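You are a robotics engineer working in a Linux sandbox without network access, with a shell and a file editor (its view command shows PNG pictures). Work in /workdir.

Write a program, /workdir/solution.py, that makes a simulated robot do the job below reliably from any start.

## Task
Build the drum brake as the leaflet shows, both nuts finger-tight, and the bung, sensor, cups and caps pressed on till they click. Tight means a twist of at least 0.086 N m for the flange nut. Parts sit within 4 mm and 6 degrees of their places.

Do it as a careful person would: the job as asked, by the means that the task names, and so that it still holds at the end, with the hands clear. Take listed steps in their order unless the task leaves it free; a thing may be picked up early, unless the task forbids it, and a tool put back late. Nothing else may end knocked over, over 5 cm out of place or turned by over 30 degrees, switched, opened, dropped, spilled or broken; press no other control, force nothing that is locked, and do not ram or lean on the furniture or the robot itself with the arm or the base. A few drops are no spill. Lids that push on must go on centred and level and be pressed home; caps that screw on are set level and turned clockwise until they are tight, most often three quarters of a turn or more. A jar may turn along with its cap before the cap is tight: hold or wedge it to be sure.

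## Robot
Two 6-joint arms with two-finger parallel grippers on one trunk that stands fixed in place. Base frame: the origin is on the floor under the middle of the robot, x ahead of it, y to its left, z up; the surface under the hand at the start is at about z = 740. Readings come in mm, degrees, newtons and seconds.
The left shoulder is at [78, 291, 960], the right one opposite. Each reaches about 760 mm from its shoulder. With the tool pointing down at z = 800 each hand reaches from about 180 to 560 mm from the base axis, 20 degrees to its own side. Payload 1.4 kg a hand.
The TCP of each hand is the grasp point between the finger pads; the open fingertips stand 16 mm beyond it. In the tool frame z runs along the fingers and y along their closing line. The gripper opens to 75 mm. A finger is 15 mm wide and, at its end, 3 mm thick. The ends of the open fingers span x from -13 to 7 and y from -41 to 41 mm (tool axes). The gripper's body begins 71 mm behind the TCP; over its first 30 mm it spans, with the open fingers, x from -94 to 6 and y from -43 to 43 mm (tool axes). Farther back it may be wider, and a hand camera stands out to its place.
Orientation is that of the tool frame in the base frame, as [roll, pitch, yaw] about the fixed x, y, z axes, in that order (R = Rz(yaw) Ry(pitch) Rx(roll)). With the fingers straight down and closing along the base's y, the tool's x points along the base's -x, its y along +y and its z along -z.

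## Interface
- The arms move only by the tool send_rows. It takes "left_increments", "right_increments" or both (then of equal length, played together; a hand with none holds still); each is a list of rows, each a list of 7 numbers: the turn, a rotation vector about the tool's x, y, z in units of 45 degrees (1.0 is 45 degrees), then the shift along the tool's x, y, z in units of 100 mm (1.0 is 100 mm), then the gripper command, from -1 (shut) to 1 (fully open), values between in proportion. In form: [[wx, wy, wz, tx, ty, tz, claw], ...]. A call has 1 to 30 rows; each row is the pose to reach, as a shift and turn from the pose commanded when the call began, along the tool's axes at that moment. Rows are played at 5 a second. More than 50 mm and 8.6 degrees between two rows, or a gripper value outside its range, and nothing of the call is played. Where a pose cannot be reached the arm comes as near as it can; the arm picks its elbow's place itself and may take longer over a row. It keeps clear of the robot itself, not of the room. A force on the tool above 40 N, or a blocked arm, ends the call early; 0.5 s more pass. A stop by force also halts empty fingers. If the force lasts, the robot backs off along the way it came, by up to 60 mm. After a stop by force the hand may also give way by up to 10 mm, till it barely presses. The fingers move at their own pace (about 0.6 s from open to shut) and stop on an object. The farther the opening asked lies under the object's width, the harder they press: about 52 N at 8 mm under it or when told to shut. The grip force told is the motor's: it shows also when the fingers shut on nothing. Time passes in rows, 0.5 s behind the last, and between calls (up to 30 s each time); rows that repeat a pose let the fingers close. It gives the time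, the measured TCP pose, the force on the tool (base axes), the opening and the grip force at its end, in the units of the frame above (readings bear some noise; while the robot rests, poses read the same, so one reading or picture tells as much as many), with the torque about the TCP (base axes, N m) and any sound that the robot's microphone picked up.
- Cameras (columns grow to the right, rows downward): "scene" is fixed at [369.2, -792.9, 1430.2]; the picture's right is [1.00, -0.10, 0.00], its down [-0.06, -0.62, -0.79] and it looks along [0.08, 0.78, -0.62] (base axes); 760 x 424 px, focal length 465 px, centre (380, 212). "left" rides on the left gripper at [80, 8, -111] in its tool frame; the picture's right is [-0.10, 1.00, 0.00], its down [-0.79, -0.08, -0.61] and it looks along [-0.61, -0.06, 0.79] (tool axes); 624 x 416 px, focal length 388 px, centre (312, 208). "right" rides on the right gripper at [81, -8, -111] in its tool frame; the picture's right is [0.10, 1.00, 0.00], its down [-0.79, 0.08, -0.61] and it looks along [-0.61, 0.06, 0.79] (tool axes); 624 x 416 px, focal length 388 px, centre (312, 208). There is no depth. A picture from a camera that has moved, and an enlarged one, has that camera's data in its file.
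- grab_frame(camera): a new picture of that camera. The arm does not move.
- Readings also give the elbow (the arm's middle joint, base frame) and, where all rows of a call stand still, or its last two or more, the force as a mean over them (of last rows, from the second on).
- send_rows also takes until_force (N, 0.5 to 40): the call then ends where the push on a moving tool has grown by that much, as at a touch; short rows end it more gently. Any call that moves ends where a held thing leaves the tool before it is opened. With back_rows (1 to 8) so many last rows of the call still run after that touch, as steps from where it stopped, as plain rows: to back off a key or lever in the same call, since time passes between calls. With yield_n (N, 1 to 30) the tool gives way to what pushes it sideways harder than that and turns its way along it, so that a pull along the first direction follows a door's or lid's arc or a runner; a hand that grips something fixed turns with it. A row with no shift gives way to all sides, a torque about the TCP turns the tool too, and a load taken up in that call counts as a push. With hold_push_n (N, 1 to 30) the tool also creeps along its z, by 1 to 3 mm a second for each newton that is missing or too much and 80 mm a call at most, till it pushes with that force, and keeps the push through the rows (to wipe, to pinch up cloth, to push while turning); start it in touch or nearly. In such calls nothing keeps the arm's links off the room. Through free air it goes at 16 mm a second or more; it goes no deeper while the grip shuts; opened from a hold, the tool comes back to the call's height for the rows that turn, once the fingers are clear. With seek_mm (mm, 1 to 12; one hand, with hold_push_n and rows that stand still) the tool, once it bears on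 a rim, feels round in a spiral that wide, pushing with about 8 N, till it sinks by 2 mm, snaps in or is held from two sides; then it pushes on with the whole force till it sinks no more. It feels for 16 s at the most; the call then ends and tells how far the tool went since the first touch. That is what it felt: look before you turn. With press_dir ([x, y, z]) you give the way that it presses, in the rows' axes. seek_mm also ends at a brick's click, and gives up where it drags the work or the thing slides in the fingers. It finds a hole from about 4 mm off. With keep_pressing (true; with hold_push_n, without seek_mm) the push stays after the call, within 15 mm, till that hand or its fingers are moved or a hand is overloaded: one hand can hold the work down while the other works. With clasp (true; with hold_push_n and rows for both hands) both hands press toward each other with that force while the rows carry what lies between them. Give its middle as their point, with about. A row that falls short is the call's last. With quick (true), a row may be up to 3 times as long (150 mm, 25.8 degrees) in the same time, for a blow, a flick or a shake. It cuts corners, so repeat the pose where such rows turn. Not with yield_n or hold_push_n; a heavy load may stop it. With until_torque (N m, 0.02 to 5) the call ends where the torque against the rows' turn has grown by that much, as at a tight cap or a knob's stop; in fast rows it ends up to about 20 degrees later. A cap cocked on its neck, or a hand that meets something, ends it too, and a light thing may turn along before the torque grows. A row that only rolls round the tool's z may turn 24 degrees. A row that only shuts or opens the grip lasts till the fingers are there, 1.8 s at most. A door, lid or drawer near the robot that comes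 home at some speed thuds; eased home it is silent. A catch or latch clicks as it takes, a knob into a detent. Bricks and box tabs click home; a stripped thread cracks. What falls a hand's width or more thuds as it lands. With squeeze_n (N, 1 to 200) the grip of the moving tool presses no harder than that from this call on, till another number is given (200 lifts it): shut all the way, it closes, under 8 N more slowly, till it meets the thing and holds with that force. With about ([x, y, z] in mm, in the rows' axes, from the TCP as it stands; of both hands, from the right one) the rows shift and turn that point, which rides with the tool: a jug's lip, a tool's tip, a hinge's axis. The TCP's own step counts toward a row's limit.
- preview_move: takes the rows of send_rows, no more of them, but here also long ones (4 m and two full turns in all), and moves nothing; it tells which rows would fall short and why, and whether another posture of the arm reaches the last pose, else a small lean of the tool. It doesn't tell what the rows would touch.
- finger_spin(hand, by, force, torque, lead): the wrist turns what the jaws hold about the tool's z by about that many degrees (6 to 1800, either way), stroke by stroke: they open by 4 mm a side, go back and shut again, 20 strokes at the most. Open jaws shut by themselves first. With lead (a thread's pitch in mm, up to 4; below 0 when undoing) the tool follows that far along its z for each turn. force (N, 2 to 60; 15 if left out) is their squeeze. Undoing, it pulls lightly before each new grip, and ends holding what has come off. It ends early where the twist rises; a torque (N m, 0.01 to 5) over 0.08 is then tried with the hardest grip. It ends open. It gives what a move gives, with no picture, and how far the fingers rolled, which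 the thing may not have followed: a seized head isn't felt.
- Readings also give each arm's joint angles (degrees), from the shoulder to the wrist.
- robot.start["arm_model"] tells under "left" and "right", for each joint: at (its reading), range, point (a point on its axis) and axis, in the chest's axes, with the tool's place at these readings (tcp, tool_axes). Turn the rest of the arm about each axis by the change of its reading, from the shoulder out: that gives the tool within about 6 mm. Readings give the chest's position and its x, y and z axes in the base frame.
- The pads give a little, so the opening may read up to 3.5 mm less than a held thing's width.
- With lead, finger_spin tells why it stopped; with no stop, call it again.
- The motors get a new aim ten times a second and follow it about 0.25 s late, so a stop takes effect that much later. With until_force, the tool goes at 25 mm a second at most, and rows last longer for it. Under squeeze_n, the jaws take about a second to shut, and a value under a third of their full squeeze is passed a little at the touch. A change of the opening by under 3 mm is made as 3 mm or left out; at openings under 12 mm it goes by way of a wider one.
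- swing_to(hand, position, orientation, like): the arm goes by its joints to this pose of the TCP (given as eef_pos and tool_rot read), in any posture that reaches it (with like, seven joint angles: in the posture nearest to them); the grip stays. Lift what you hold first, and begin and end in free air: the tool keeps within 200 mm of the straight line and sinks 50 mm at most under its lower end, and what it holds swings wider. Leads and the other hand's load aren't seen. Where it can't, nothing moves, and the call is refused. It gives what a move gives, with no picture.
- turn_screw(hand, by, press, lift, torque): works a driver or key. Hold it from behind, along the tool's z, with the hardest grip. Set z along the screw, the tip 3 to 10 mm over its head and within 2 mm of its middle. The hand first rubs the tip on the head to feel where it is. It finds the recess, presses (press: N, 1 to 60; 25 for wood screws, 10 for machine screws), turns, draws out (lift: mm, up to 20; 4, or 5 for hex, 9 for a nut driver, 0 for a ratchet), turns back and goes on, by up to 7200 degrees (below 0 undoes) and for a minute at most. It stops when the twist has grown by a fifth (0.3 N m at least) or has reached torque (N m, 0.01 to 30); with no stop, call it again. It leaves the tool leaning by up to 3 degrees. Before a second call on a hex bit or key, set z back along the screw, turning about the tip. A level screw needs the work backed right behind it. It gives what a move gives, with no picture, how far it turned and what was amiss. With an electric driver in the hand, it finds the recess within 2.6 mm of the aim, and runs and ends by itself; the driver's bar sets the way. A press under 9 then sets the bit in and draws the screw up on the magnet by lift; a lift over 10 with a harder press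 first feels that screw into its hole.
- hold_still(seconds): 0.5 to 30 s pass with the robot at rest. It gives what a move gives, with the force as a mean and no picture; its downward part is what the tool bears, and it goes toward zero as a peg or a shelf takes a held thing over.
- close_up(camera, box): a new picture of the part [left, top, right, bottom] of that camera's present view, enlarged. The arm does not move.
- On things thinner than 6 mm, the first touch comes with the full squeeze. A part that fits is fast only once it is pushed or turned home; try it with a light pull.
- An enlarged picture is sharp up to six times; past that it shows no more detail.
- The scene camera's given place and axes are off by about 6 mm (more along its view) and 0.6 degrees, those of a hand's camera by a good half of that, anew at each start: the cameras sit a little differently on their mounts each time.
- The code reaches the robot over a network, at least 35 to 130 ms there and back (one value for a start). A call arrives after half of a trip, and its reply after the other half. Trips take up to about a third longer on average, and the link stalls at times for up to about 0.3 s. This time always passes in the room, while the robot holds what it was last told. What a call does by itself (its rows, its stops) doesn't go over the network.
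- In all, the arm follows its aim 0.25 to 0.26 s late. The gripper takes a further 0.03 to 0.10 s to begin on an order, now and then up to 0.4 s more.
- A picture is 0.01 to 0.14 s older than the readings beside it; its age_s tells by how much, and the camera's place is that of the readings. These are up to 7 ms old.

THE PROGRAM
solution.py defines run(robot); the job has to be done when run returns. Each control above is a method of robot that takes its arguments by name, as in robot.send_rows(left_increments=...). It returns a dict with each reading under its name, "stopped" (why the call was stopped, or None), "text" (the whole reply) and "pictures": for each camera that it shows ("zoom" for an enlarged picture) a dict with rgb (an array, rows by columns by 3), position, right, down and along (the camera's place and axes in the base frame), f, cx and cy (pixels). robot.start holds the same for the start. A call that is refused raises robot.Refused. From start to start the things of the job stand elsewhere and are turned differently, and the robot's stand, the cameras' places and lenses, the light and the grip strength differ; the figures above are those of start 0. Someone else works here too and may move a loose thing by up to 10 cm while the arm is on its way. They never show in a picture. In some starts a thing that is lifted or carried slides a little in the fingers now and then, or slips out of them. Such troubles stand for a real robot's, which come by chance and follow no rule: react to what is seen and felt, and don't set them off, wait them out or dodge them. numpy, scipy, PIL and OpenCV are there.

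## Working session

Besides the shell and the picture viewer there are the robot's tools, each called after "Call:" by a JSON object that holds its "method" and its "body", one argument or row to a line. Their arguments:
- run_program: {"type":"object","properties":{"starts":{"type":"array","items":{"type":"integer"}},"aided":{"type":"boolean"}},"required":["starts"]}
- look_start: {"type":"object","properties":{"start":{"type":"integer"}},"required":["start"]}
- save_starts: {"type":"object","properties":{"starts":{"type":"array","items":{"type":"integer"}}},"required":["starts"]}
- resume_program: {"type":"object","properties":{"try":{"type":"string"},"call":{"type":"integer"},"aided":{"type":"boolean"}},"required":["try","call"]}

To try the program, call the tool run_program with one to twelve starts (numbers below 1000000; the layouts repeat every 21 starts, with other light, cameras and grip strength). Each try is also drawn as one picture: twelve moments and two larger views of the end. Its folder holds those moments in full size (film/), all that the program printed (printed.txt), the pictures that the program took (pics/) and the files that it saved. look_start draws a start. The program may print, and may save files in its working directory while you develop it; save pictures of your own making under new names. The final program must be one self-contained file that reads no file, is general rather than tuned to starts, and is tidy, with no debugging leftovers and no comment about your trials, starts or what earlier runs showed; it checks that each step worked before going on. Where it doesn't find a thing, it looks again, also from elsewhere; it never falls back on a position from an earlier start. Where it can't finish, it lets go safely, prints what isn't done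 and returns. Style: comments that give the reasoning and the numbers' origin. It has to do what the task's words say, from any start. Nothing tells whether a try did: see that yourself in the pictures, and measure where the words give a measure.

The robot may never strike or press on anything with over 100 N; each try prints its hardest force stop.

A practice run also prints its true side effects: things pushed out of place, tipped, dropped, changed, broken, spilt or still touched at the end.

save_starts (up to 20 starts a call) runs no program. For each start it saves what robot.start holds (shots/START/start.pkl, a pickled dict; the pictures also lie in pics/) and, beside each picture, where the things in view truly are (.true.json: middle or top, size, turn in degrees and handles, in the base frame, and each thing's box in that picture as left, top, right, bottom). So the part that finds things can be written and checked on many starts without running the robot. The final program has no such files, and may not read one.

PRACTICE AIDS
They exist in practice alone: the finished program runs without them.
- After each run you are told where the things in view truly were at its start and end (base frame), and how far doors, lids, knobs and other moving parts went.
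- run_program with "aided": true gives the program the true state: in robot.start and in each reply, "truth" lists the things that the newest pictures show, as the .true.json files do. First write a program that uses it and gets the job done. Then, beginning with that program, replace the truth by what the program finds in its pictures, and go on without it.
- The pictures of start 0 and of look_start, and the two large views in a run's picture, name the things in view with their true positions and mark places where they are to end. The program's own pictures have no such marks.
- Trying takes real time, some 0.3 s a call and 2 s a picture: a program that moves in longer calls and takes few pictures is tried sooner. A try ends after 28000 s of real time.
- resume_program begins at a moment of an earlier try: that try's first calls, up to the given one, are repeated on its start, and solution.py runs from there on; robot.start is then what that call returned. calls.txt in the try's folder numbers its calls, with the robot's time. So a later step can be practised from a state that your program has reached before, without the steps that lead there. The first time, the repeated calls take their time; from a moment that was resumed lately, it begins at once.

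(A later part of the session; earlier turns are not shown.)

View /workdir/v/a.png

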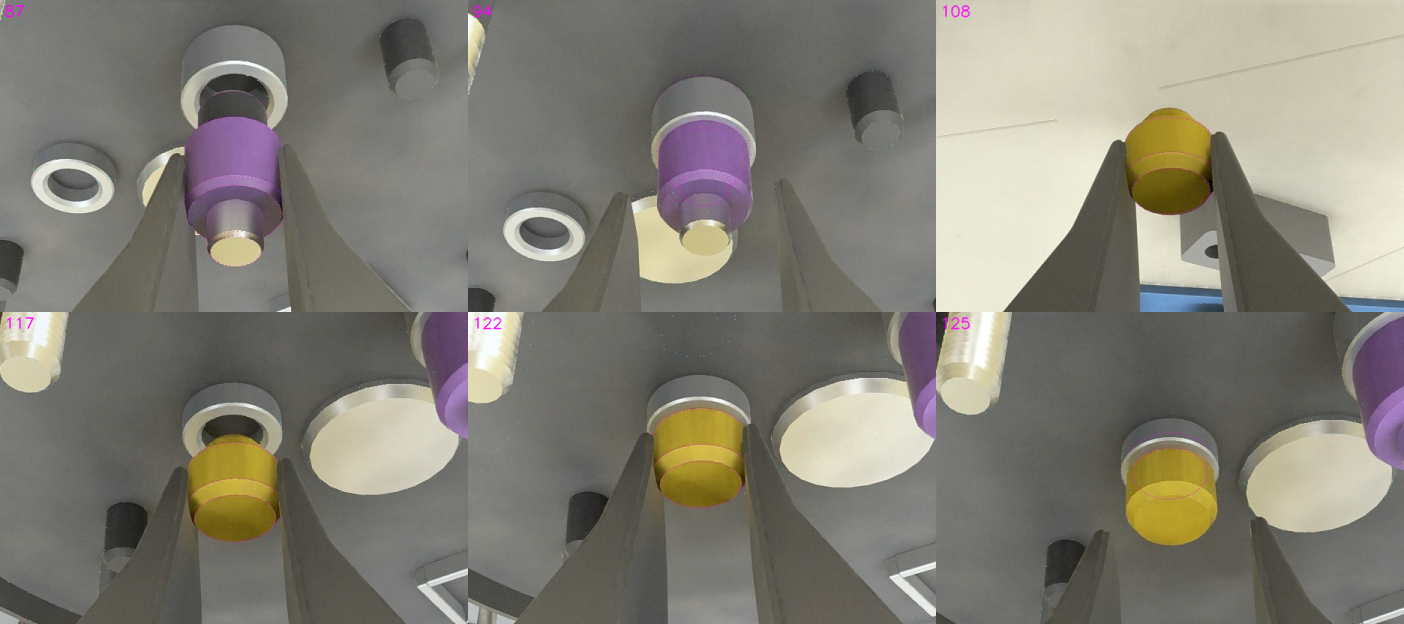

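```bash
cd /workdir; ls dev dev/src runs
```

```text
dev:
ba0.py
build.py
c6.py
d1.py
d2.py
d3.py
d4.py
d5.py
d6.py
d7.py
d8.py
d9.py
dv.py
e1.py
e2.py
e3.py
e4.py
e5.py
e6.py
f1.py
f2.py
fitdev.py
geo.py
k1.py
k2.py
k3.py
k4.py
k5.py
l1.py
m_fix.py
m_shoe.py
m_shoe2.py
m_small.py
m_tray.py
mk.sh
opt.py
ov.py
p1.py
p2.py
p3.py
p4.py
pm.py
rec.py
rp.py
s1.py
sol.py
src
t.py
t1.py
u.py
xlib.py

dev/src:
10_geo.py
20_parts.py
30_vision.py
40_arm.py
50_scene.py
60_plan.py
70_job.py

runs:
002_start1
003_start9
004_start1
005_start9
006_start9
007_start4
008_start2
009_start9
010_start2
010_start9
011_start0
011_start1
011_start10
011_start2
011_start3
011_start4
011_start5
011_start6
011_start7
011_start8
011_start9
012_start1
012_start4
013_start1
```

```bash
cd /workdir/dev/src; cat 10_geo.py 20_parts.py
```

```text
"""Builds the drum brake of the leaflet with two soft arms and their hand cameras.

The arms' readings are off by millimetres and degrees, while the parts fit their pins within a millimetre. So every
part is known by its shape, and its pose is measured by fitting the shape's edges to the hand cameras' pictures. One
Kalman filter holds the parts' poses together with the arms' errors. Each part is then picked with a grasp that is
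planned for both ends of its way, steered over its seat by eye, lowered, pressed or screwed home, and checked.

Lengths are in mm, angles in degrees, forces in N. Poses are 4 x 4 matrices.
"""
from dataclasses import dataclass, field
from functools import cached_property, lru_cache
from itertools import product

import cv2
import numpy as np
from scipy.linalg import block_diag
from scipy.spatial import ConvexHull, Delaunay
from scipy.spatial.transform import Rotation

# ---------------------------------------------------------------- poses

UP = np.array([0.0, 0.0, 1.0])


def turn(x=0.0, y=0.0, z=0.0):
    """The pose that turns by a rotation vector."""
    pose = np.eye(4)
    pose[:3, :3] = cv2.Rodrigues(np.radians([x, y, z], dtype=float))[0]
    return pose


def shift(x=0.0, y=0.0, z=0.0):
    pose = np.eye(4)
    pose[:3, 3] = x, y, z
    return pose


def inv(pose):
    back = np.eye(4)
    back[:3, :3] = pose[:3, :3].T
    back[:3, 3] = -pose[:3, :3].T @ pose[:3, 3]
    return back


def from_twist(twist):
    """A small motion, given as three shifts and a rotation vector, as a pose."""
    return shift(*twist[:3]) @ turn(*twist[3:])


def from_twists(twists):
    poses = np.tile(np.eye(4), (len(twists), 1, 1))
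    poses[:, :3, :3] = Rotation.from_rotvec(twists[:, 3:], degrees=True).as_matrix()
    poses[:, :3, 3] = twists[:, :3]
    return poses


def to_twist(pose):
    return np.r_[pose[:3, 3], Rotation.from_matrix(pose[:3, :3]).as_rotvec(degrees=True)]


def carry(pose):
    """The 6 x 6 matrix that takes a twist from a pose's own frame into the frame that the pose is given in."""
    rot, out = pose[:3, :3], np.zeros((6, 6))
    out[:3, :3] = out[3:, 3:] = rot
    out[:3, 3:] = np.cross(pose[:3, 3], rot, axisb=0, axisc=0) * np.pi / 180
    return out


def apply(pose, points):
    return np.asarray(points, float) @ pose[:3, :3].T + pose[:3, 3]


def norm(vectors):
    return np.sqrt(np.square(vectors).sum(-1))


def unit(vectors):
    return vectors / (norm(vectors)[..., None] + 1e-12)


def heading(pose):
    return np.degrees(np.arctan2(pose[1, 0], pose[0, 0]))


def lean(pose):
    """The angle between a pose's z axis and that of the frame it is given in."""
    return np.degrees(np.arccos(np.clip(pose[2, 2], -1, 1)))


def wrap(angle, period=360.0):
    return (angle + period / 2) % period - period / 2


def spread(*sigmas):
    return np.diag(np.square(np.array(sigmas, float)))


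# ---------------------------------------------------------------- shapes

# Median colours in the hand cameras' pictures, scaled to this colour of the table. Bare metal mirrors whatever is
# around it, so it may be of any brightness.
COLOURS = dict(table=(190, 185, 160), dark=(50, 50, 49), post=(24, 24, 22), light=(128, 122, 98), grey=(111, 110, 107),
               web=(130, 132, 128), brown=(75, 64, 47), black=(34, 33, 30), finger=(45, 44, 38), purple=(84, 61, 96),
               yellow=(182, 154, 40), teal=(60, 122, 117), green=(46, 77, 45), red=(124, 47, 39), blue=(45, 69, 113),
               tray=(59, 91, 130), orange=(192, 120, 51), brass=(150, 125, 50), metal=(150, 148, 135))
TOLERANCES = dict(table=0.045, metal=0.11)   # of the hue, where it doesn't go with the colour's strength
PAINTS = list(COLOURS)
PALETTE = np.array(list(COLOURS.values()), float)


class Shape:
    """Triangles, which hide things, and line pieces, which may show as edges.

    A line has the normals of the two faces beside it if it shows only as an outline, and zeros if it is a crease."""

    def __init__(self, triangles, paints, lines, normals):
        self.triangles, self.paints, self.lines, self.normals = triangles, paints, lines, normals

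    def __add__(self, other):
        return Shape(*(np.concatenate([getattr(self, name), getattr(other, name)])
                       for name in ("triangles", "paints", "lines", "normals")))

    def __radd__(self, zero):
        return self

    def at(self, pose):
        return Shape(apply(pose, self.triangles), self.paints, apply(pose, self.lines), self.normals @ pose[:3, :3].T)

    def mirrored(self):
        flip = np.array([1.0, -1.0, 1.0])
        return Shape((self.triangles * flip)[:, ::-1], self.paints, self.lines * flip, self.normals * flip)

    def plain(self):
        """The same solid without edges to look for."""
        return Shape(self.triangles, self.paints, self.lines[:0], self.normals[:0])

    @cached_property
    def corners(self):
        points = self.triangles.reshape(-1, 3)
        return points[ConvexHull(points).vertices]

    @cached_property
    def cloud(self):
        """Points all over the surface, about 2 mm apart."""
        steps = np.ceil(norm(self.triangles - np.roll(self.triangles, 1, 1)).max(1) / 2).astype(int)
        points = []
        for count in np.unique(steps[steps > 0]):
            shares = np.array([(i, j, count - i - j) for i in range(count + 1) for j in range(count + 1 - i)]) / count
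            points.append((shares @ self.triangles[steps == count]).reshape(-1, 3))
        points = np.concatenate(points)
        return points[np.unique(np.round(points / 2) @ (1e6, 1e3, 1), return_index=True)[1]]


def loft(rings, paint, creases=None):
    """The skin over a stack of closed rings of points, anticlockwise seen from above and listed upwards.

    There is one paint, or one for each band between two rings; creases names the rings that show as edges."""
    rings = np.asarray(rings, float)
    ahead = np.roll(rings, -1, 1)
    a, b, c, d = rings[:-1], ahead[:-1], ahead[1:], rings[1:]
    normal = unit(np.cross(c - a, d - b))
    beside = np.stack([normal, np.roll(normal, 1, 1)], 2)
    beside[(beside[:, :, 0] * beside[:, :, 1]).sum(-1) < np.cos(np.radians(32))] = 0
    around = np.stack([rings, ahead], 2)[slice(None) if creases is None else list(creases)].reshape(-1, 2, 3)
    names = np.broadcast_to([PAINTS.index(name) for name in paint.split()], len(a))
    return Shape(np.stack([np.stack([a, b, c], 2), np.stack([a, c, d], 2)], 2).reshape(-1, 3, 3),
                 np.repeat(names, 2 * rings.shape[1]),
                 np.concatenate([around, np.stack([a, d], 2).reshape(-1, 2, 3)]),
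                 np.concatenate([np.zeros_like(around), beside.reshape(-1, 2, 3)]))


def arc(radius, first=0.0, last=345.0, count=24, x=0.0, y=0.0):
    angles = np.radians(np.linspace(first, last, count))
    return np.c_[x + radius * np.cos(angles), y + radius * np.sin(angles)]


def level(outline, z):
    return np.c_[outline, np.full(len(outline), z)]


def lathe(profile, paint, x=0.0, y=0.0, count=24, creases=None):
    """A turned piece. The profile of (radius, height) runs up the outside and down the inside."""
    return loft([level(arc(r, 0, 360 - 360 / count, count, x, y), z) for r, z in profile], paint, creases)


def slab(outline, low, high, paint, holes=(), depths=None):
    """A flat piece with an anticlockwise outline and round holes (x, y, radius), whose depths may have another paint."""
    outline = np.asarray(outline, float)
    bores = [arc(r, x=x, y=y) for x, y, r in holes]
    walls = loft([level(outline, low), level(outline, high)], paint)
    for hole in holes:
        walls += (lathe([(hole[2], high), (hole[2], low), (0, low)], depths, *hole[:2], creases=(0,)) if depths
                  else lathe([(hole[2], high), (hole[2], low)], paint, *hole[:2]))
    # Points along the long sides keep the triangles of the faces inside the outline.
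    sides = [np.linspace(a, b, int(norm(b - a) / 10) + 1, endpoint=False)
             for a, b in zip(outline, np.roll(outline, -1, 0))]
    points = np.concatenate(sides + bores)
    faces = points[Delaunay(points).simplices]
    faces = faces[[cv2.pointPolygonTest(outline.astype(np.float32), tuple(middle), False) > 0
                   and all(norm(middle - (x, y)) > r for x, y, r in holes) for middle in faces.mean(1)]]
    faces = np.concatenate([np.insert(faces, 2, high, 2), np.insert(faces[:, ::-1], 2, low, 2)])
    return walls + Shape(faces, np.full(len(faces), PAINTS.index(paint)), walls.lines[:0], walls.normals[:0])


def oblong(length, width, corner=0.0, x=0.0, y=0.0):
    """The outline of a rectangle, with round corners if wanted."""
    return np.concatenate([arc(corner, 90 * k, 90 * k + 90, 5 if corner else 1,
                               x + sx * (length / 2 - corner), y + sy * (width / 2 - corner))
                           for k, (sx, sy) in enumerate([(1, 1), (-1, 1), (-1, -1), (1, -1)])])


def band(inner, outer, first, last, low, high, paint):
    """A curved wall between two radii and two angles."""
    section = np.array([(inner, low), (inner, high), (outer, high), (outer, low)], float)
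    angles = np.linspace(first, last, 25)
    rings = [apply(turn(z=angle), np.insert(section, 1, 0, 1)) for angle in angles]
    return loft([np.tile(rings[0].mean(0), (4, 1))] + rings + [np.tile(rings[-1].mean(0), (4, 1))], paint, (1, -2))


def pin(x, y, radius, low, high):
    return lathe([(radius, low), (radius, high - 1.1), (radius - 1.1, high), (0, high)], "metal", x, y, 18)


# ---------------------------------------------------------------- the brake's parts
# All sizes were measured in enlarged pictures of the parts, the seats in the leaflet's drawings. The plate's frame
# has its origin in the middle of the plate's floor and its x axis towards the wheel cylinder's socket.

TABLE = 740.0            # the table's height, as the task gives it
FLOOR = TABLE + 28.0     # the plate's floor, on its pedestal
RAILS = TABLE + 13.0     # the top of the rails that flat parts lie on in the tray
ALONG_Y = turn(x=-90)    # lays a turned piece down


def shade(radius):
    """The darkness at the bottom of a deep hole."""
    return lathe([(radius, 0.8), (0, 0.8)], "dark").plain()


def dish_shape():
    return (lathe([(113, -5.3), (113, 8.2), (110.7, 8.2), (110.7, 0), (0, 0)], "post dark post dark", count=72)
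            + lathe([(15.7, 0), (15.7, 4.3), (0, 4.3)], "metal light", count=36))


def plate_shape():
    shape = dish_shape()
    for x, y, outer, inner, top in ((-27, 29, 11, 7.15, 12.2), (-24, -22, 10, 6.2, 6.2)):
        shape += lathe([(outer, 0), (outer, top - 0.5), (outer - 0.5, top), (inner + 1.25, top), (inner, top - 1.25),
                        (inner, 0)], "dark light light light dark", x, y, creases=(1, 4))
    side = pin(-78, 15, 4, 0, 37) + pin(0, 79, 2.5, 0, 41)
    for x, y in ((-77, 34), (-12, 62), (72, 48)):
        side += lathe([(4.8, 0), (4.8, 14), (3.8, 15), (0, 15)], "post post dark", x, y, 18, (0, 2))
    outer, inner = oblong(33, 35, x=72), oblong(26.8, 28.8, x=72)
    socket = loft([level(outer, 0), level(outer, 6), level(inner, 6), level(inner, 0)], "dark light dark", (1, 2))
    pedestal = slab(oblong(84, 254), -28, -22, "grey") + sum(
        lathe([(7, -22), (7, -16), (0, -16)], "metal", x, y, 6) for x in (-31, 31) for y in (-115, 115))
    return shape + side + side.mirrored() + socket + pedestal.plain()


def tray_shape():
    return slab(oblong(194, 120), 0, 3, "tray") + sum(
        slab(oblong(192, 5, y=y), 3, 13, "tray") for y in (-56.5, -14, 14, 56.5))


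def cylinder_shape():
    end = [(0, -38), (4, -38), (5, -37), (5, -33), (9.9, -33), (13.6, -24), (13, -24)]
    body = lathe(end + [(r, -z) for r, z in end[::-1]],
                 "metal metal metal black black black grey black black black metal metal metal",
                 count=32, creases=(1, 4, 5, 8, 9, 12))
    return body.at(shift(z=20.4) @ ALONG_Y) + slab(oblong(26, 28, 1), 0, 10, "grey")


def shoe_shape(third_pin):
    """A shoe as it sits on the plate's left side."""
    inner = [(-68, 25.2), (-62, 34), (-45, 36), (-28, 46), (0, 52), (26, 48), (42, 42), (60, 39.1)]
    return (slab(np.r_[arc(93.5, 25.2, 164.2, 25), inner], 15, 18, "web", [(0, 79, 3.15)])
            + band(93.5, 95.5, 32.2, 147.8, 0, 33, "web") + band(95.5, 100, 35, 145, 1, 32, "brown")
            + pin(48, 60, 3, 18, 30.5) + pin(-57, 44, 3, 18, 29.5) + pin(*third_pin, 3, 18, 26.5))


def nut_shape():
    hexagon = [level(arc(r / np.cos(np.pi / 6), 0, 300, 6), z) for r, z in ((6.4, 1.6), (6.4, 11.4), (6, 11.8), (3.4, 11.8))]
    return (lathe([(0, 0), (8.25, 0), (8.25, 1.6), (6.4, 3)], "metal", creases=(1, 2)) + loft(hexagon, "metal", (1, 2))
            + lathe([(4.8, 11.8), (4.3, 11.8), (4.3, 0)], "metal", creases=(1,)) + shade(4.3))


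def pawl_shape():
    outline = np.r_[arc(7.45, -78, 102, 7, 48, 60), [(29.9, 64.6)], arc(6.1, 60, 215, 6, 16, 66), [(11.6, 58), (7.7, 51.2)],
                    arc(4.4, 180, 360, 7, 12.1, 27.2), [(16.4, 48.5), (19.4, 53.7), (24.6, 50.4), (28.3, 49.6)]]
    return slab(outline, 0, 3, "orange", [(48, 60, 3.5), (16, 66, 3.5)]) + pin(28, 57, 3, 3, 15)


def lever_shape():
    outline = np.r_[arc(7.4, -94, 86, 7, 48, -60), [(30, -50), (-28.6, -47)], arc(7.3, 50, 230, 7, -41, -44),
                    [(-36.5, -59.8), (-32.4, -61.6), (29.3, -64.8)]]
    return (slab(outline, 0, 3, "brass", [(48, -60, 3.5), (-32, -54, 3.5)]) + pin(28, -57, 3, 3, 15)
            + slab(oblong(10, 2.4, 0, -41.3, -41), 3, 13.5, "brass"))


def strut_shape():
    fork = slab([(7, 44.2), (7, 64), (3.9, 64), (3.9, 52.4), (-3.9, 52.4), (-3.9, 64), (-7, 64), (-7, 44.2)], 0, 8, "metal")
    rod = (lathe([(4, -44.2), (4, 44.2)], "metal", creases=())
           + lathe([(4, 24), (9.5, 24), (9.5, 28), (4, 28)], "brass", creases=(1, 2)))
    return rod.at(shift(z=4) @ ALONG_Y) + fork + fork.at(turn(z=180))


def spring_shape(span, coil, paint):
    """A return spring: a close-wound coil between two flat eyes."""
    end = (lathe([(6.5, 0), (6.5, 2.2), (4.3, 2.2), (4.3, 0)], paint, y=span / 2)
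           + slab(oblong(2.2, (span - coil) / 2 - 6, y=(span + coil) / 4 - 3), 0, 2.2, paint).plain())
    body = lathe([(0, -coil / 2), (5.9, -coil / 2), (5.9, coil / 2), (0, coil / 2)], paint, creases=(1, 2))
    return body.at(shift(z=6) @ ALONG_Y) + end + end.mirrored()


@dataclass
class Grip:
    """A way to hold a part, in the part's frame."""
    point: tuple            # midway between the pads
    yaw: float              # 0 closes along y
    width: float
    sink: float             # how far the fingertips reach below the point
    swings: tuple = (0,)    # turns out of the level that the closing line may take, on a round bar
    cost: float = 0.0       # how much less welcome it is than the best grip


@dataclass(eq=False)
class Kind:
    """One sort of part. Its own frame has its origin on the underside, and the plate's axes when it is seated."""
    name: str
    shape: Shape
    paint: str              # the colour to look for
    symmetry: int = 1       # equal poses in one turn; 0 if it is round
    seats: list = field(default_factory=list)
    travel: float = 0.0     # how far above the seat it first meets its pin or hole
    grips: list = field(default_factory=list)
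    clicks: bool = False
    spot: tuple = ()        # where that colour is, if not in the middle
    in_tray: bool = False
    pegs: tuple = ()        # the pins of other parts that it goes onto: their kind, and x and y in the plate's frame
    drop: float = 0.0       # how far above the seat it is let go

    @cached_property
    def middle(self):
        return (self.shape.corners.min(0) + self.shape.corners.max(0)) / 2

    @cached_property
    def size(self):
        return norm(self.shape.corners - self.middle).max()

    def rest(self, tipped, height):
        """Its pose on a level when it is tipped over by this angle."""
        return shift(z=height - apply(turn(y=tipped), self.shape.corners)[:, 2].min()) @ turn(y=tipped)

    def turns(self, step=15):
        """The turns that leave it looking the same."""
        return [turn(z=angle) for angle in np.arange(0, 360, 360 / self.symmetry if self.symmetry else step)]


def in_place(name, shape, paint, origin, **more):
    """A kind whose shape is given in the plate's frame."""
    return Kind(name, shape.at(shift(-origin[0], -origin[1])), paint, 1, [origin], **more)


def rim_grips(side):
    return [Grip((96.75 * np.cos(np.radians(angle)), side * (96.75 * np.sin(np.radians(angle)) - 70), 27),
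                 side * (angle - 90), 6.5, 7, cost=abs(angle - 90) / 15) for angle in range(70, 111, 10)]


def pin_grips(x, y):
    return [Grip((x, y, 10), yaw, 6, 5.5) for yaw in range(0, 180, 15)]


def bar_grips(z, width, sink, places, swings):
    return [Grip((0, y, z), 90, width, sink, swings, abs(y) / 15) for y in places]


DISH = Kind("plate's round outline", dish_shape(), "dark", 0)
PLATE = Kind("backing plate", plate_shape(), "dark")
TRAY = Kind("tray", tray_shape(), "tray", 2)
SENSOR = Kind("sensor", lathe([(0, 0), (7, 0), (7, 10), (9.5, 10), (9.5, 25), (8.5, 26), (5, 26), (5, 33.5), (4.4, 34.1), (0, 34.1)],
                              "black black purple purple purple purple metal metal metal", creases=(1, 3, 4, 5, 7, 8)),
              "purple", 0, [(-27, 29, 2)], 10, [Grip((0, 0, 21), 0, 19, 6)], clicks=True)
BUNG = Kind("bung", lathe([(0, 0), (6, 0), (6, 5.2), (9, 5.2), (9, 13.4), (7.5, 15.9), (0, 15.9)], "yellow", creases=(3, 4, 5)),
            "yellow", 0, [(-24, -22, 1)], 5.2, [Grip((0, 0, 10.7), 0, 18, 4)], clicks=True)
BLOCK = Kind("anchor block", slab(oblong(20, 48, 3), 0, 18, "grey", [(0, 15, 4.3), (0, -15, 4.3)], "dark"), "grey", 2,
             [(-78, 0, 0)], 37, [Grip((0, 0, 12), 90, 20, 7), Grip((0, 0, 12), 0, 48, 7, cost=0.5)])
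CYLINDER = Kind("wheel cylinder", cylinder_shape(), "grey", 2, [(72, 0, 0)], 6,
                bar_grips(20.4, 26, 6, (0,), (-24, -12, 0, 12, 24)))
LEADING = in_place("leading shoe", shoe_shape((16, 66)), "brown", (0, 70, 0), travel=26, grips=rim_grips(1),
                   spot=(0, 28, 30))
TRAILING = in_place("trailing shoe", shoe_shape((-32, 54)).mirrored(), "brown", (0, -70, 0), travel=26,
                    grips=rim_grips(-1), spot=(0, -28, 30))
COVER = Kind("cover plate", slab(oblong(22, 68, 6), 0, 3, "brass", [(0, 15, 4.5), (0, -15, 4.5)]), "brass", 2,
             [(-78, 0, 18)], 19, [Grip((0, 0, 1.5), 90, 22, 4), Grip((0, 0, 1.5), 0, 68, 4, cost=1)], in_tray=True, drop=3.5)
NUT = Kind("flange nut", nut_shape(), "metal", 6, [(-78, 15, 21), (-78, -15, 21)], 16, [Grip((0, 0, 8), 0, 13, 4)])
GREEN = Kind("hold-down spring", lathe([(8.3, 0.8), (8.3, 13.2), (6.6, 13.2), (6.6, 0.8)], "green") + shade(6.6), "green", 0,
             [(0, 79, 18), (0, -79, 18)], 23, [Grip((0, 0, 8), 0, 16.6, 5)], drop=9)
CUP = Kind("spring cup", lathe([(0, 0), (10.6, 0), (10.6, 2.7), (10.6, 9.1), (9.4, 9.1), (9.4, 4), (3.8, 4), (2.8, 3.2), (2.8, 0)],
                               "metal", count=32, creases=range(2, 9)),
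           "metal", 0, [(0, 79, 32), (0, -79, 32)], 9, [Grip((0, 0, 5.5), 0, 21.2, 3.7)], clicks=True)
PAWL = in_place("pawl", pawl_shape(), "orange", (28, 57, 18), travel=12.5, grips=pin_grips(0, 0), in_tray=True,
                pegs=((LEADING, 48, 60), (LEADING, 16, 66)))
LEVER = in_place("handbrake lever", lever_shape(), "brass", (8, -56, 18), travel=12.5, grips=pin_grips(20, -1), in_tray=True,
                 pegs=((TRAILING, 48, -60), (TRAILING, -32, -54)))
STRUT = Kind("strut", strut_shape(), "brass", 1, [(28, 0, 21)], 12, bar_grips(4, 8, 3.5, (-10, 0), (-24, -12, 0, 12, 24)),
             spot=(0, 26, 6), in_tray=True, pegs=((PAWL, 28, 57), (LEVER, 28, -57)))
RED = Kind("red spring", spring_shape(120, 64, "red"), "red", 2, [(48, 0, 21)], 9.5,
           bar_grips(6, 11.8, 4, (0,), (-12, 0, 12)) + [Grip((0, 0, 7), 0, 64, 4, cost=2)],
           pegs=((LEADING, 48, 60), (TRAILING, 48, -60)))
BLUE = Kind("blue spring", spring_shape(88, 46, "blue"), "blue", 2, [(-57, 0, 18)], 11.5,
            bar_grips(6, 11.8, 4, (0,), (-12, 0, 12)) + [Grip((0, 0, 7), 0, 46, 4, cost=2)],
            pegs=((LEADING, -57, 44), (TRAILING, -57, -44)))
CAP = Kind("pivot cap", lathe([(0, 0), (7, 0), (7, 9), (6, 10), (0, 10)], "teal", creases=(1, 2, 3)), "teal", 0,
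           [(48, 60, 23.2), (48, -60, 23.2)], 7.3, [Grip((0, 0, 6), 0, 14, 3.5)], clicks=True, pegs=RED.pegs)

# The leaflet's order.
STEPS = [SENSOR, BUNG, BLOCK, CYLINDER, LEADING, TRAILING, COVER, NUT, GREEN, CUP, PAWL, LEVER, STRUT, RED, BLUE, CAP]

# ---------------------------------------------------------------- the hand, in the tool's frame

# Sections through a finger, measured in the hand cameras' pictures: z, x of its front and back, and the distance of its
# outer and inner face from the pad's plane.
FINGER = np.array([(-68, 9.7, -94, 21.5, 2.2), (-52, 9.7, -78, 21.5, 2.2), (-28, 6.8, -46.9, 14.9, 2.4),
                   (-10.5, 6.8, -27.9, 7.5, 0.8), (14.5, 6.7, -6.8, 3.05, 0), (16, 6.8, -4.3, 2.75, 0)])
FINGER_RINGS = np.array([[(front, inner, z), (front, outer, z), (back, outer, z), (back, inner, z)]
                         for z, front, back, outer, inner in FINGER])
FINGER_SHAPE = loft(FINGER_RINGS, "finger", (5,))
BODY_SHAPE = slab(oblong(102, 130, x=-43), -90, -57, "finger").plain()


@lru_cache(maxsize=8)
def hand_shape(width):
    finger = FINGER_SHAPE.at(shift(y=width / 2))
    return finger + finger.mirrored() + BODY_SHAPE
```

```bash
cd /workdir/dev/src; cat 30_vision.py
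```

```text
# ---------------------------------------------------------------- seeing a shape in a picture

class Picture:
    """One picture, for things given in its camera's frame. White is the table's colour as this camera shows it."""

    def __init__(self, data, white):
        self.rgb, self.white = np.asarray(data["rgb"]), white
        self.focal, self.centre = data["f"], np.array([data["cx"], data["cy"]]) - 0.5
        self.size = np.array(self.rgb.shape[1::-1])
        self.layers = {}

    def project(self, points):
        return points[..., :2] / np.maximum(points[..., 2:], 1.0) * self.focal + self.centre

    def rays(self, pixels):
        return np.insert((np.asarray(pixels, float) - self.centre) / self.focal, 2, 1.0, -1)

    def holds(self, pixels, margin=0):
        return ((pixels > margin) & (pixels < self.size - 1 - margin)).all(-1)

    def layer(self, key, make):
        if key not in self.layers:
            self.layers[key] = make()
        return self.layers[key]

    def smooth(self, blur):
        return self.layer(("smooth", blur), lambda: cv2.GaussianBlur(self.rgb.astype(np.float32), (0, 0), blur))

    def slopes(self, blur):
        """The colours' relative change across the blur's width, to the right and downwards."""
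        return self.layer(("slopes", blur), lambda: [
            cv2.Sobel(np.log(self.smooth(blur) + 25), -1, *way, scale=blur / 4) for way in ((1, 0), (0, 1))])

    def likeness(self, paint):
        """How much each pixel looks like a paint, from 0 to 1. Shadows change the brightness far more than the hue."""
        def make():
            wanted = np.log(np.add(COLOURS[paint], 8) / np.add(COLOURS["table"], 8))
            miss = self.layer("log", lambda: np.log((self.smooth(0.7) + 8) / (self.white + 8))) - wanted
            bright = miss.mean(2)
            hue = norm(miss - bright[..., None]) / TOLERANCES.get(paint, 0.025 + 0.27 * norm(wanted - wanted.mean()))
            return np.exp(-0.5 * (hue ** 2 + (bright / (2 if paint == "metal" else 0.45)) ** 2)).astype(np.float32)
        return self.layer(paint, make)

    def covered(self, shape):
        """The pixels that a shape covers."""
        mask = np.zeros(self.rgb.shape[:2], np.uint8)
        for triangle in np.clip(self.project(shape.triangles), -9000, 9000).round().astype(np.int32):
            cv2.fillConvexPoly(mask, triangle, 1)
        return mask


def sample(layer, pixels):
    """A layer's values at rows of pixels."""
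    return cv2.remap(layer, pixels.astype(np.float32), None, cv2.INTER_LINEAR, borderMode=cv2.BORDER_REPLICATE)


def first_hit(picture, solid, pixels, ground):
    """Depth and paint of the nearest face behind each pixel; the ground's paint where there is none."""
    tri = solid.triangles
    keep = ((np.cross(tri[:, 1] - tri[:, 0], tri[:, 2] - tri[:, 0]) * tri[:, 0]).sum(1) < -1e-6) & (tri[..., 2].min(1) > 5)
    tri, paints = tri[keep], solid.paints[keep]
    corner = picture.project(tri)
    low, high = corner.min(1), corner.max(1)
    # Pair each triangle with the pixels in its range of columns, then weed the pairs out.
    order = np.argsort(pixels[:, 0])
    first, last = (np.searchsorted(pixels[order, 0], side[:, 0]) for side in (low, high))
    face = np.repeat(np.arange(len(tri)), last - first)
    point = order[np.arange(len(face)) + np.repeat(last - np.cumsum(last - first), last - first)]
    keep = (pixels[point, 1] >= low[face, 1]) & (pixels[point, 1] <= high[face, 1])
    face, point = face[keep], point[keep]
    away = corner[face] - pixels[point, None]
    b, c = np.roll(away, -1, 1), np.roll(away, -2, 1)
    share = b[..., 0] * c[..., 1] - b[..., 1] * c[..., 0]
    share /= share.sum(1, keepdims=True) - 1e-12
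    keep = (share > -1e-6).all(1)
    face, point = face[keep], point[keep]
    found = 1 / (share[keep] / tri[face, :, 2]).sum(1)
    order = np.argsort(-found)
    depth, paint = np.full(len(pixels), 1e6), np.full(len(pixels), PAINTS.index(ground))
    depth[point[order]], paint[point[order]] = found[order], paints[face[order]]
    return depth, paint


class Edges:
    """Points along the edges of a shape that a picture should show, with the colour step expected across each."""

    def __init__(self, picture, shape, pose, others=None, most=500, ground="table"):
        seen = shape.at(pose)
        facing = (seen.normals * seen.lines[:, :1]).sum(-1)
        ends = picture.project(seen.lines)
        length = norm(ends[:, 1] - ends[:, 0])
        length *= (facing[:, 0] * facing[:, 1] <= 0) & (seen.lines[..., 2].min(1) > 20) & picture.holds(ends, -100).any(1)
        total = np.cumsum(length)
        self.gap = max(2.0, total[-1] / most)
        marks = np.arange(self.gap / 2, total[-1], self.gap)
        line = np.searchsorted(total, marks)
        along = seen.lines[line, 1] - seen.lines[line, 0]
        points = seen.lines[line, 1] - ((total[line] - marks) / length[line])[:, None] * along
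        pixels = picture.project(points)
        normals = unit(ends[line, 1] - ends[line, 0])[:, ::-1] * (1, -1)
        depth, paint = (a.reshape(3, -1) for a in first_hit(
            picture, seen if others is None else seen + others,
            np.concatenate([pixels - 1.2 * normals, pixels + 1.2 * normals, pixels]), ground))
        keep = picture.holds(pixels, 3) & (depth[2] > points[:, 2] - 0.4)
        if shape.paints[0] != PAINTS.index("finger"):
            keep &= (paint[:2] != PAINTS.index("finger")).all(0)
        self.picture, self.pixels, self.normals = picture, pixels[keep], normals[keep]
        self.points, self.tangents = apply(inv(pose), points[keep]), unit(along[keep]) @ pose[:3, :3]
        self.paints = paint[:2, keep].T
        # The colours that tell are its own and the ground's.
        own = np.isin(self.paints, shape.paints) & (np.abs(depth[:2] - points[:, 2]) < 4).T[keep]
        self.telling = own | (self.paints == PAINTS.index(ground))
        colours = np.log(PALETTE[self.paints] + 20)
        step = colours[:, 1] - colours[:, 0]
        self.steps = unit(step) * ((norm(step) > 0.6) & (self.paints != PAINTS.index("metal")).all(1))[:, None]

    def __len__(self):
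        return len(self.points)

    def search(self, reach, blur):
        """The best few edge crossings within reach of each point: their offsets (pixels) and strengths (0 to 1)."""
        strides = np.arange(-int(reach / blur) - 2, int(reach / blur) + 3) * blur
        grid = self.pixels[:, None] + strides[:, None] * self.normals[:, None]
        along = self.normals[:, None, ::-1] * (1.5 * blur, -1.5 * blur)
        colour = sum(sample(self.picture.smooth(blur), grid + k * along) for k in (-1, 0, 1)) / 3
        slope = (colour[:, 2:] - colour[:, :-2]) / (colour[:, 1:-1] + 25)
        score = np.where(self.steps.any(1)[:, None], (slope * self.steps[:, None]).sum(-1), norm(slope))
        before, here, after = score[:, :-2], score[:, 1:-1], score[:, 2:]
        offset = strides[2:-2] + blur * np.clip((before - after) / (2 * (before - 2 * here + after) - 1e-9), -0.5, 0.5)
        # Grain gives slopes of about 0.02, the weakest true edges 0.05, most of them 0.2 and more.
        strength = np.where((here > before) & (here >= after) & (here > 0.02), here ** 2 / (here ** 2 + 0.1 ** 2), 0)
        best = np.argsort(-strength, 1)[:, :5]
        self.offset, self.strength = (np.take_along_axis(a, best, 1) for a in (offset, strength))

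    def slope(self, pose):
        """How the points move across their edges, in pixels, with a twist of the pose."""
        points = apply(pose, self.points)
        pull = np.c_[self.normals, -(self.normals * points[:, :2]).sum(1) / points[:, 2]] * self.picture.focal / points[:, 2:]
        pull = pull @ pose[:3, :3]
        return np.c_[pull, np.cross(self.points, pull) * np.pi / 180]

    def match(self, pose, sigma):
        """How far each point lies from its likely crossing at this pose, and how sure that is."""
        moved = ((self.picture.project(apply(pose, self.points)) - self.pixels) * self.normals).sum(1)
        miss = self.offset - moved[:, None]
        weight = self.strength * np.exp(-0.5 * (miss / sigma) ** 2)
        total = weight.sum(1)
        return (weight * miss).sum(1) / (total + 1e-9), total / (total + 0.15)

    def agreement(self, picture, poses, blur, count, hidden=None):
        """For each of many poses, how well so many of the points meet the edges and colours that they should."""
        chosen = np.linspace(0, len(self), min(count, len(self)), endpoint=False).astype(int)
        turned = poses[:, :3, :3].transpose(0, 2, 1).astype(np.float32)
        points = self.points[chosen].astype(np.float32) @ turned + poses[:, None, :3, 3].astype(np.float32)
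        pixels = picture.project(points)
        ways = unit(picture.project(points + self.tangents[chosen].astype(np.float32) @ turned) - pixels)
        right, down = (sample(layer, pixels) for layer in picture.slopes(blur))
        across, along = right * ways[..., 1:] - down * ways[..., :1], right * ways[..., :1] + down * ways[..., 1:]
        steps = self.steps[chosen]
        score = np.where(steps.any(1), (across * steps).sum(-1), norm(across)) - 0.7 * norm(along)
        score = np.maximum(score / (np.abs(score) + 0.12), -0.2)
        for side, sign in enumerate((-2.0, 2.0)):
            paints, telling = self.paints[chosen, side], self.telling[chosen, side]
            for paint in set(paints[telling]):
                some = telling & (paints == paint)
                beside = pixels[:, some] + ways[:, some, ::-1] * (sign, -sign)
                score[:, some] += 0.5 * (sample(picture.likeness(PAINTS[paint]), beside) - 0.5)
        seen = picture.holds(pixels, 2)
        if hidden is not None:
            seen &= sample(hidden, pixels) == 0
        return (score * seen).sum(1) / np.maximum(seen.sum(1), 0.8 * len(chosen))


@dataclass
class Fit:
    pose: np.ndarray
    information: np.ndarray   # about a twist of the pose, from this picture alone
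    quality: float            # the share of the edges that were found
    length: float             # of the edges in view, in pixels


# Fixed draws from a normal distribution, to try out the poses that an estimate leaves open.
DRAWS = np.random.default_rng(0).standard_normal((1500, 6))


def fit_shape(picture, shape, pose, cov, others=None, ground="table"):
    """Fits a shape's edges to a picture, starting from a pose with a covariance. None if it is out of sight."""
    prior, stiffness = pose, np.linalg.inv(cov)
    edges = Edges(picture, shape, pose, others, ground=ground)
    if len(edges) < 12:
        return None
    slope = edges.slope(pose)
    doubt = np.sqrt((slope @ cov * slope).sum(1).mean())
    # Where neighbouring edges could be mistaken for each other, first try many poses, in ever finer rounds.
    best, root, scale = np.zeros((1, 6)), np.linalg.cholesky(cov), 1.4
    while doubt * scale > 2:
        tries = best[np.arange(len(DRAWS)) % len(best)] + scale * DRAWS
        blur = float(np.clip(np.round(doubt * scale / 6), 1, 4))
        score = edges.agreement(picture, prior @ from_twists(tries @ root.T), blur, 70) - 0.004 * (tries ** 2).sum(1)
        best, scale = tries[np.argsort(-score)[:6]], scale / 3
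        pose = prior @ from_twist(root @ best[0])
    for reach in (5, 3):
        if reach == 3 or pose is not prior:
            edges = Edges(picture, shape, pose, others, ground=ground)
        if len(edges) < 12:
            return None
        edges.search(1.5 * reach, 1.0)
        for sigma in np.geomspace(reach / 2, 0.9, 5):
            (miss, weight), slope = edges.match(pose, sigma), edges.slope(pose)
            # Points that lie closer than 16 pixels share their errors.
            weight = weight * min(edges.gap / 16, 1) / sigma ** 2
            information = slope.T @ (slope * weight[:, None])
            pose = pose @ from_twist(np.linalg.solve(
                information + stiffness, slope.T @ (weight * miss) - stiffness @ to_twist(inv(prior) @ pose)))
    return Fit(pose, information, edges.match(pose, 1.0)[1].mean(), len(edges) * edges.gap)


@lru_cache(maxsize=None)
def outline_from(kind, way, ground):
    """A kind's edges as they show from a direction in its own frame."""
    along = -unit(np.array(way, float))
    right = unit(np.cross(along, (0.6, 0.8, 0.01)))
    pose = shift(z=400)
    pose[:3, :3] = right, np.cross(along, right), along
    blank = Picture(dict(rgb=np.zeros((416, 624, 3), np.uint8), f=600.0, cx=312, cy=208), None)
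    return Edges(blank, kind.shape, pose, None, 200, ground)


def propose(picture, camera, kind, rest, ground, wanted, hidden, most):
    """The likeliest poses of a part that rests like so on some level, over the wanted pixels."""
    spot = apply(rest, kind.spot or (0, 0, kind.shape.corners[:, 2].mean()))
    size = norm((apply(rest, kind.shape.corners) - spot)[:, :2]).max()
    pixel = (camera[2, 3] - spot[2]) / picture.focal
    # The steps shift its edges by no more than the blur's width.
    blur = 3 if kind is DISH else 2 if size > 20 else 1
    stride = blur + 1
    period = 360 if lean(rest) % 180 > 1 else 360 / kind.symmetry if kind.symmetry else 1
    yaws = np.linspace(0, period, int(np.ceil(np.radians(period) * size / pixel / (2 * stride))), endpoint=False)
    # Only the places where its colour shows best are tried.
    colour = picture.likeness(kind.paint) * (1 - picture.likeness("table")) * (hidden == 0)
    colour = cv2.blur(colour, (int(14 / pixel) | 1,) * 2) * wanted
    if kind.paint == "metal":   # next to no colour at all, so the open table around it has to tell
        around = cv2.blur(np.maximum(picture.likeness("table"), hidden * 0.6), (int(50 / pixel) | 1,) * 2)
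        colour *= around > 0.35
    colour = colour[::stride, ::stride]
    pixels = np.argwhere(colour > 0.03)[np.argsort(-colour[colour > 0.03])][:120000 // len(yaws), ::-1] * stride
    rays = picture.rays(pixels) @ camera[:3, :3].T
    places = camera[:3, 3] + rays * (spot[2] - camera[2, 3]) / rays[:, 2:]
    if not len(places):
        return []
    turned = np.array([turn(z=yaw) @ shift(*-spot[:2]) @ rest for yaw in yaws])
    place, yaw = np.divmod(np.arange(len(places) * len(yaws)), len(yaws))
    # A few points weed out most poses; the rest get more.
    for count, share in ((10, 0.05), (60, 1.0)):
        poses = turned[yaw]
        poses[:, :2, 3] += places[place, :2]
        ways = np.round(2.5 * unit(((camera[:3, 3] - poses[:, :3, 3])[:, None] @ poses[:, :3, :3])[:, 0])).astype(int)
        keys, score = ways @ (100, 10, 1), np.zeros(len(poses))
        for key in np.unique(keys):
            group = np.flatnonzero(keys == key)
            edges = outline_from(kind, tuple(ways[group[0]]), ground)
            for some in np.array_split(group, len(group) * count // 50000 + 1):
                score[some] = edges.agreement(picture, inv(camera) @ poses[some], blur, count, hidden)
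        best = np.argsort(-score)[:int(len(score) * share) + 300]
        place, yaw, poses, score = place[best], yaw[best], poses[best], score[best]
    found = []
    while len(score) and len(found) < most and score[0] > 0.15:
        found.append(poses[0])
        apart = norm(places[place, :2] - places[place[0], :2]) > min(size, 15)
        place, poses, score = place[apart], poses[apart], score[apart]
    return found
```

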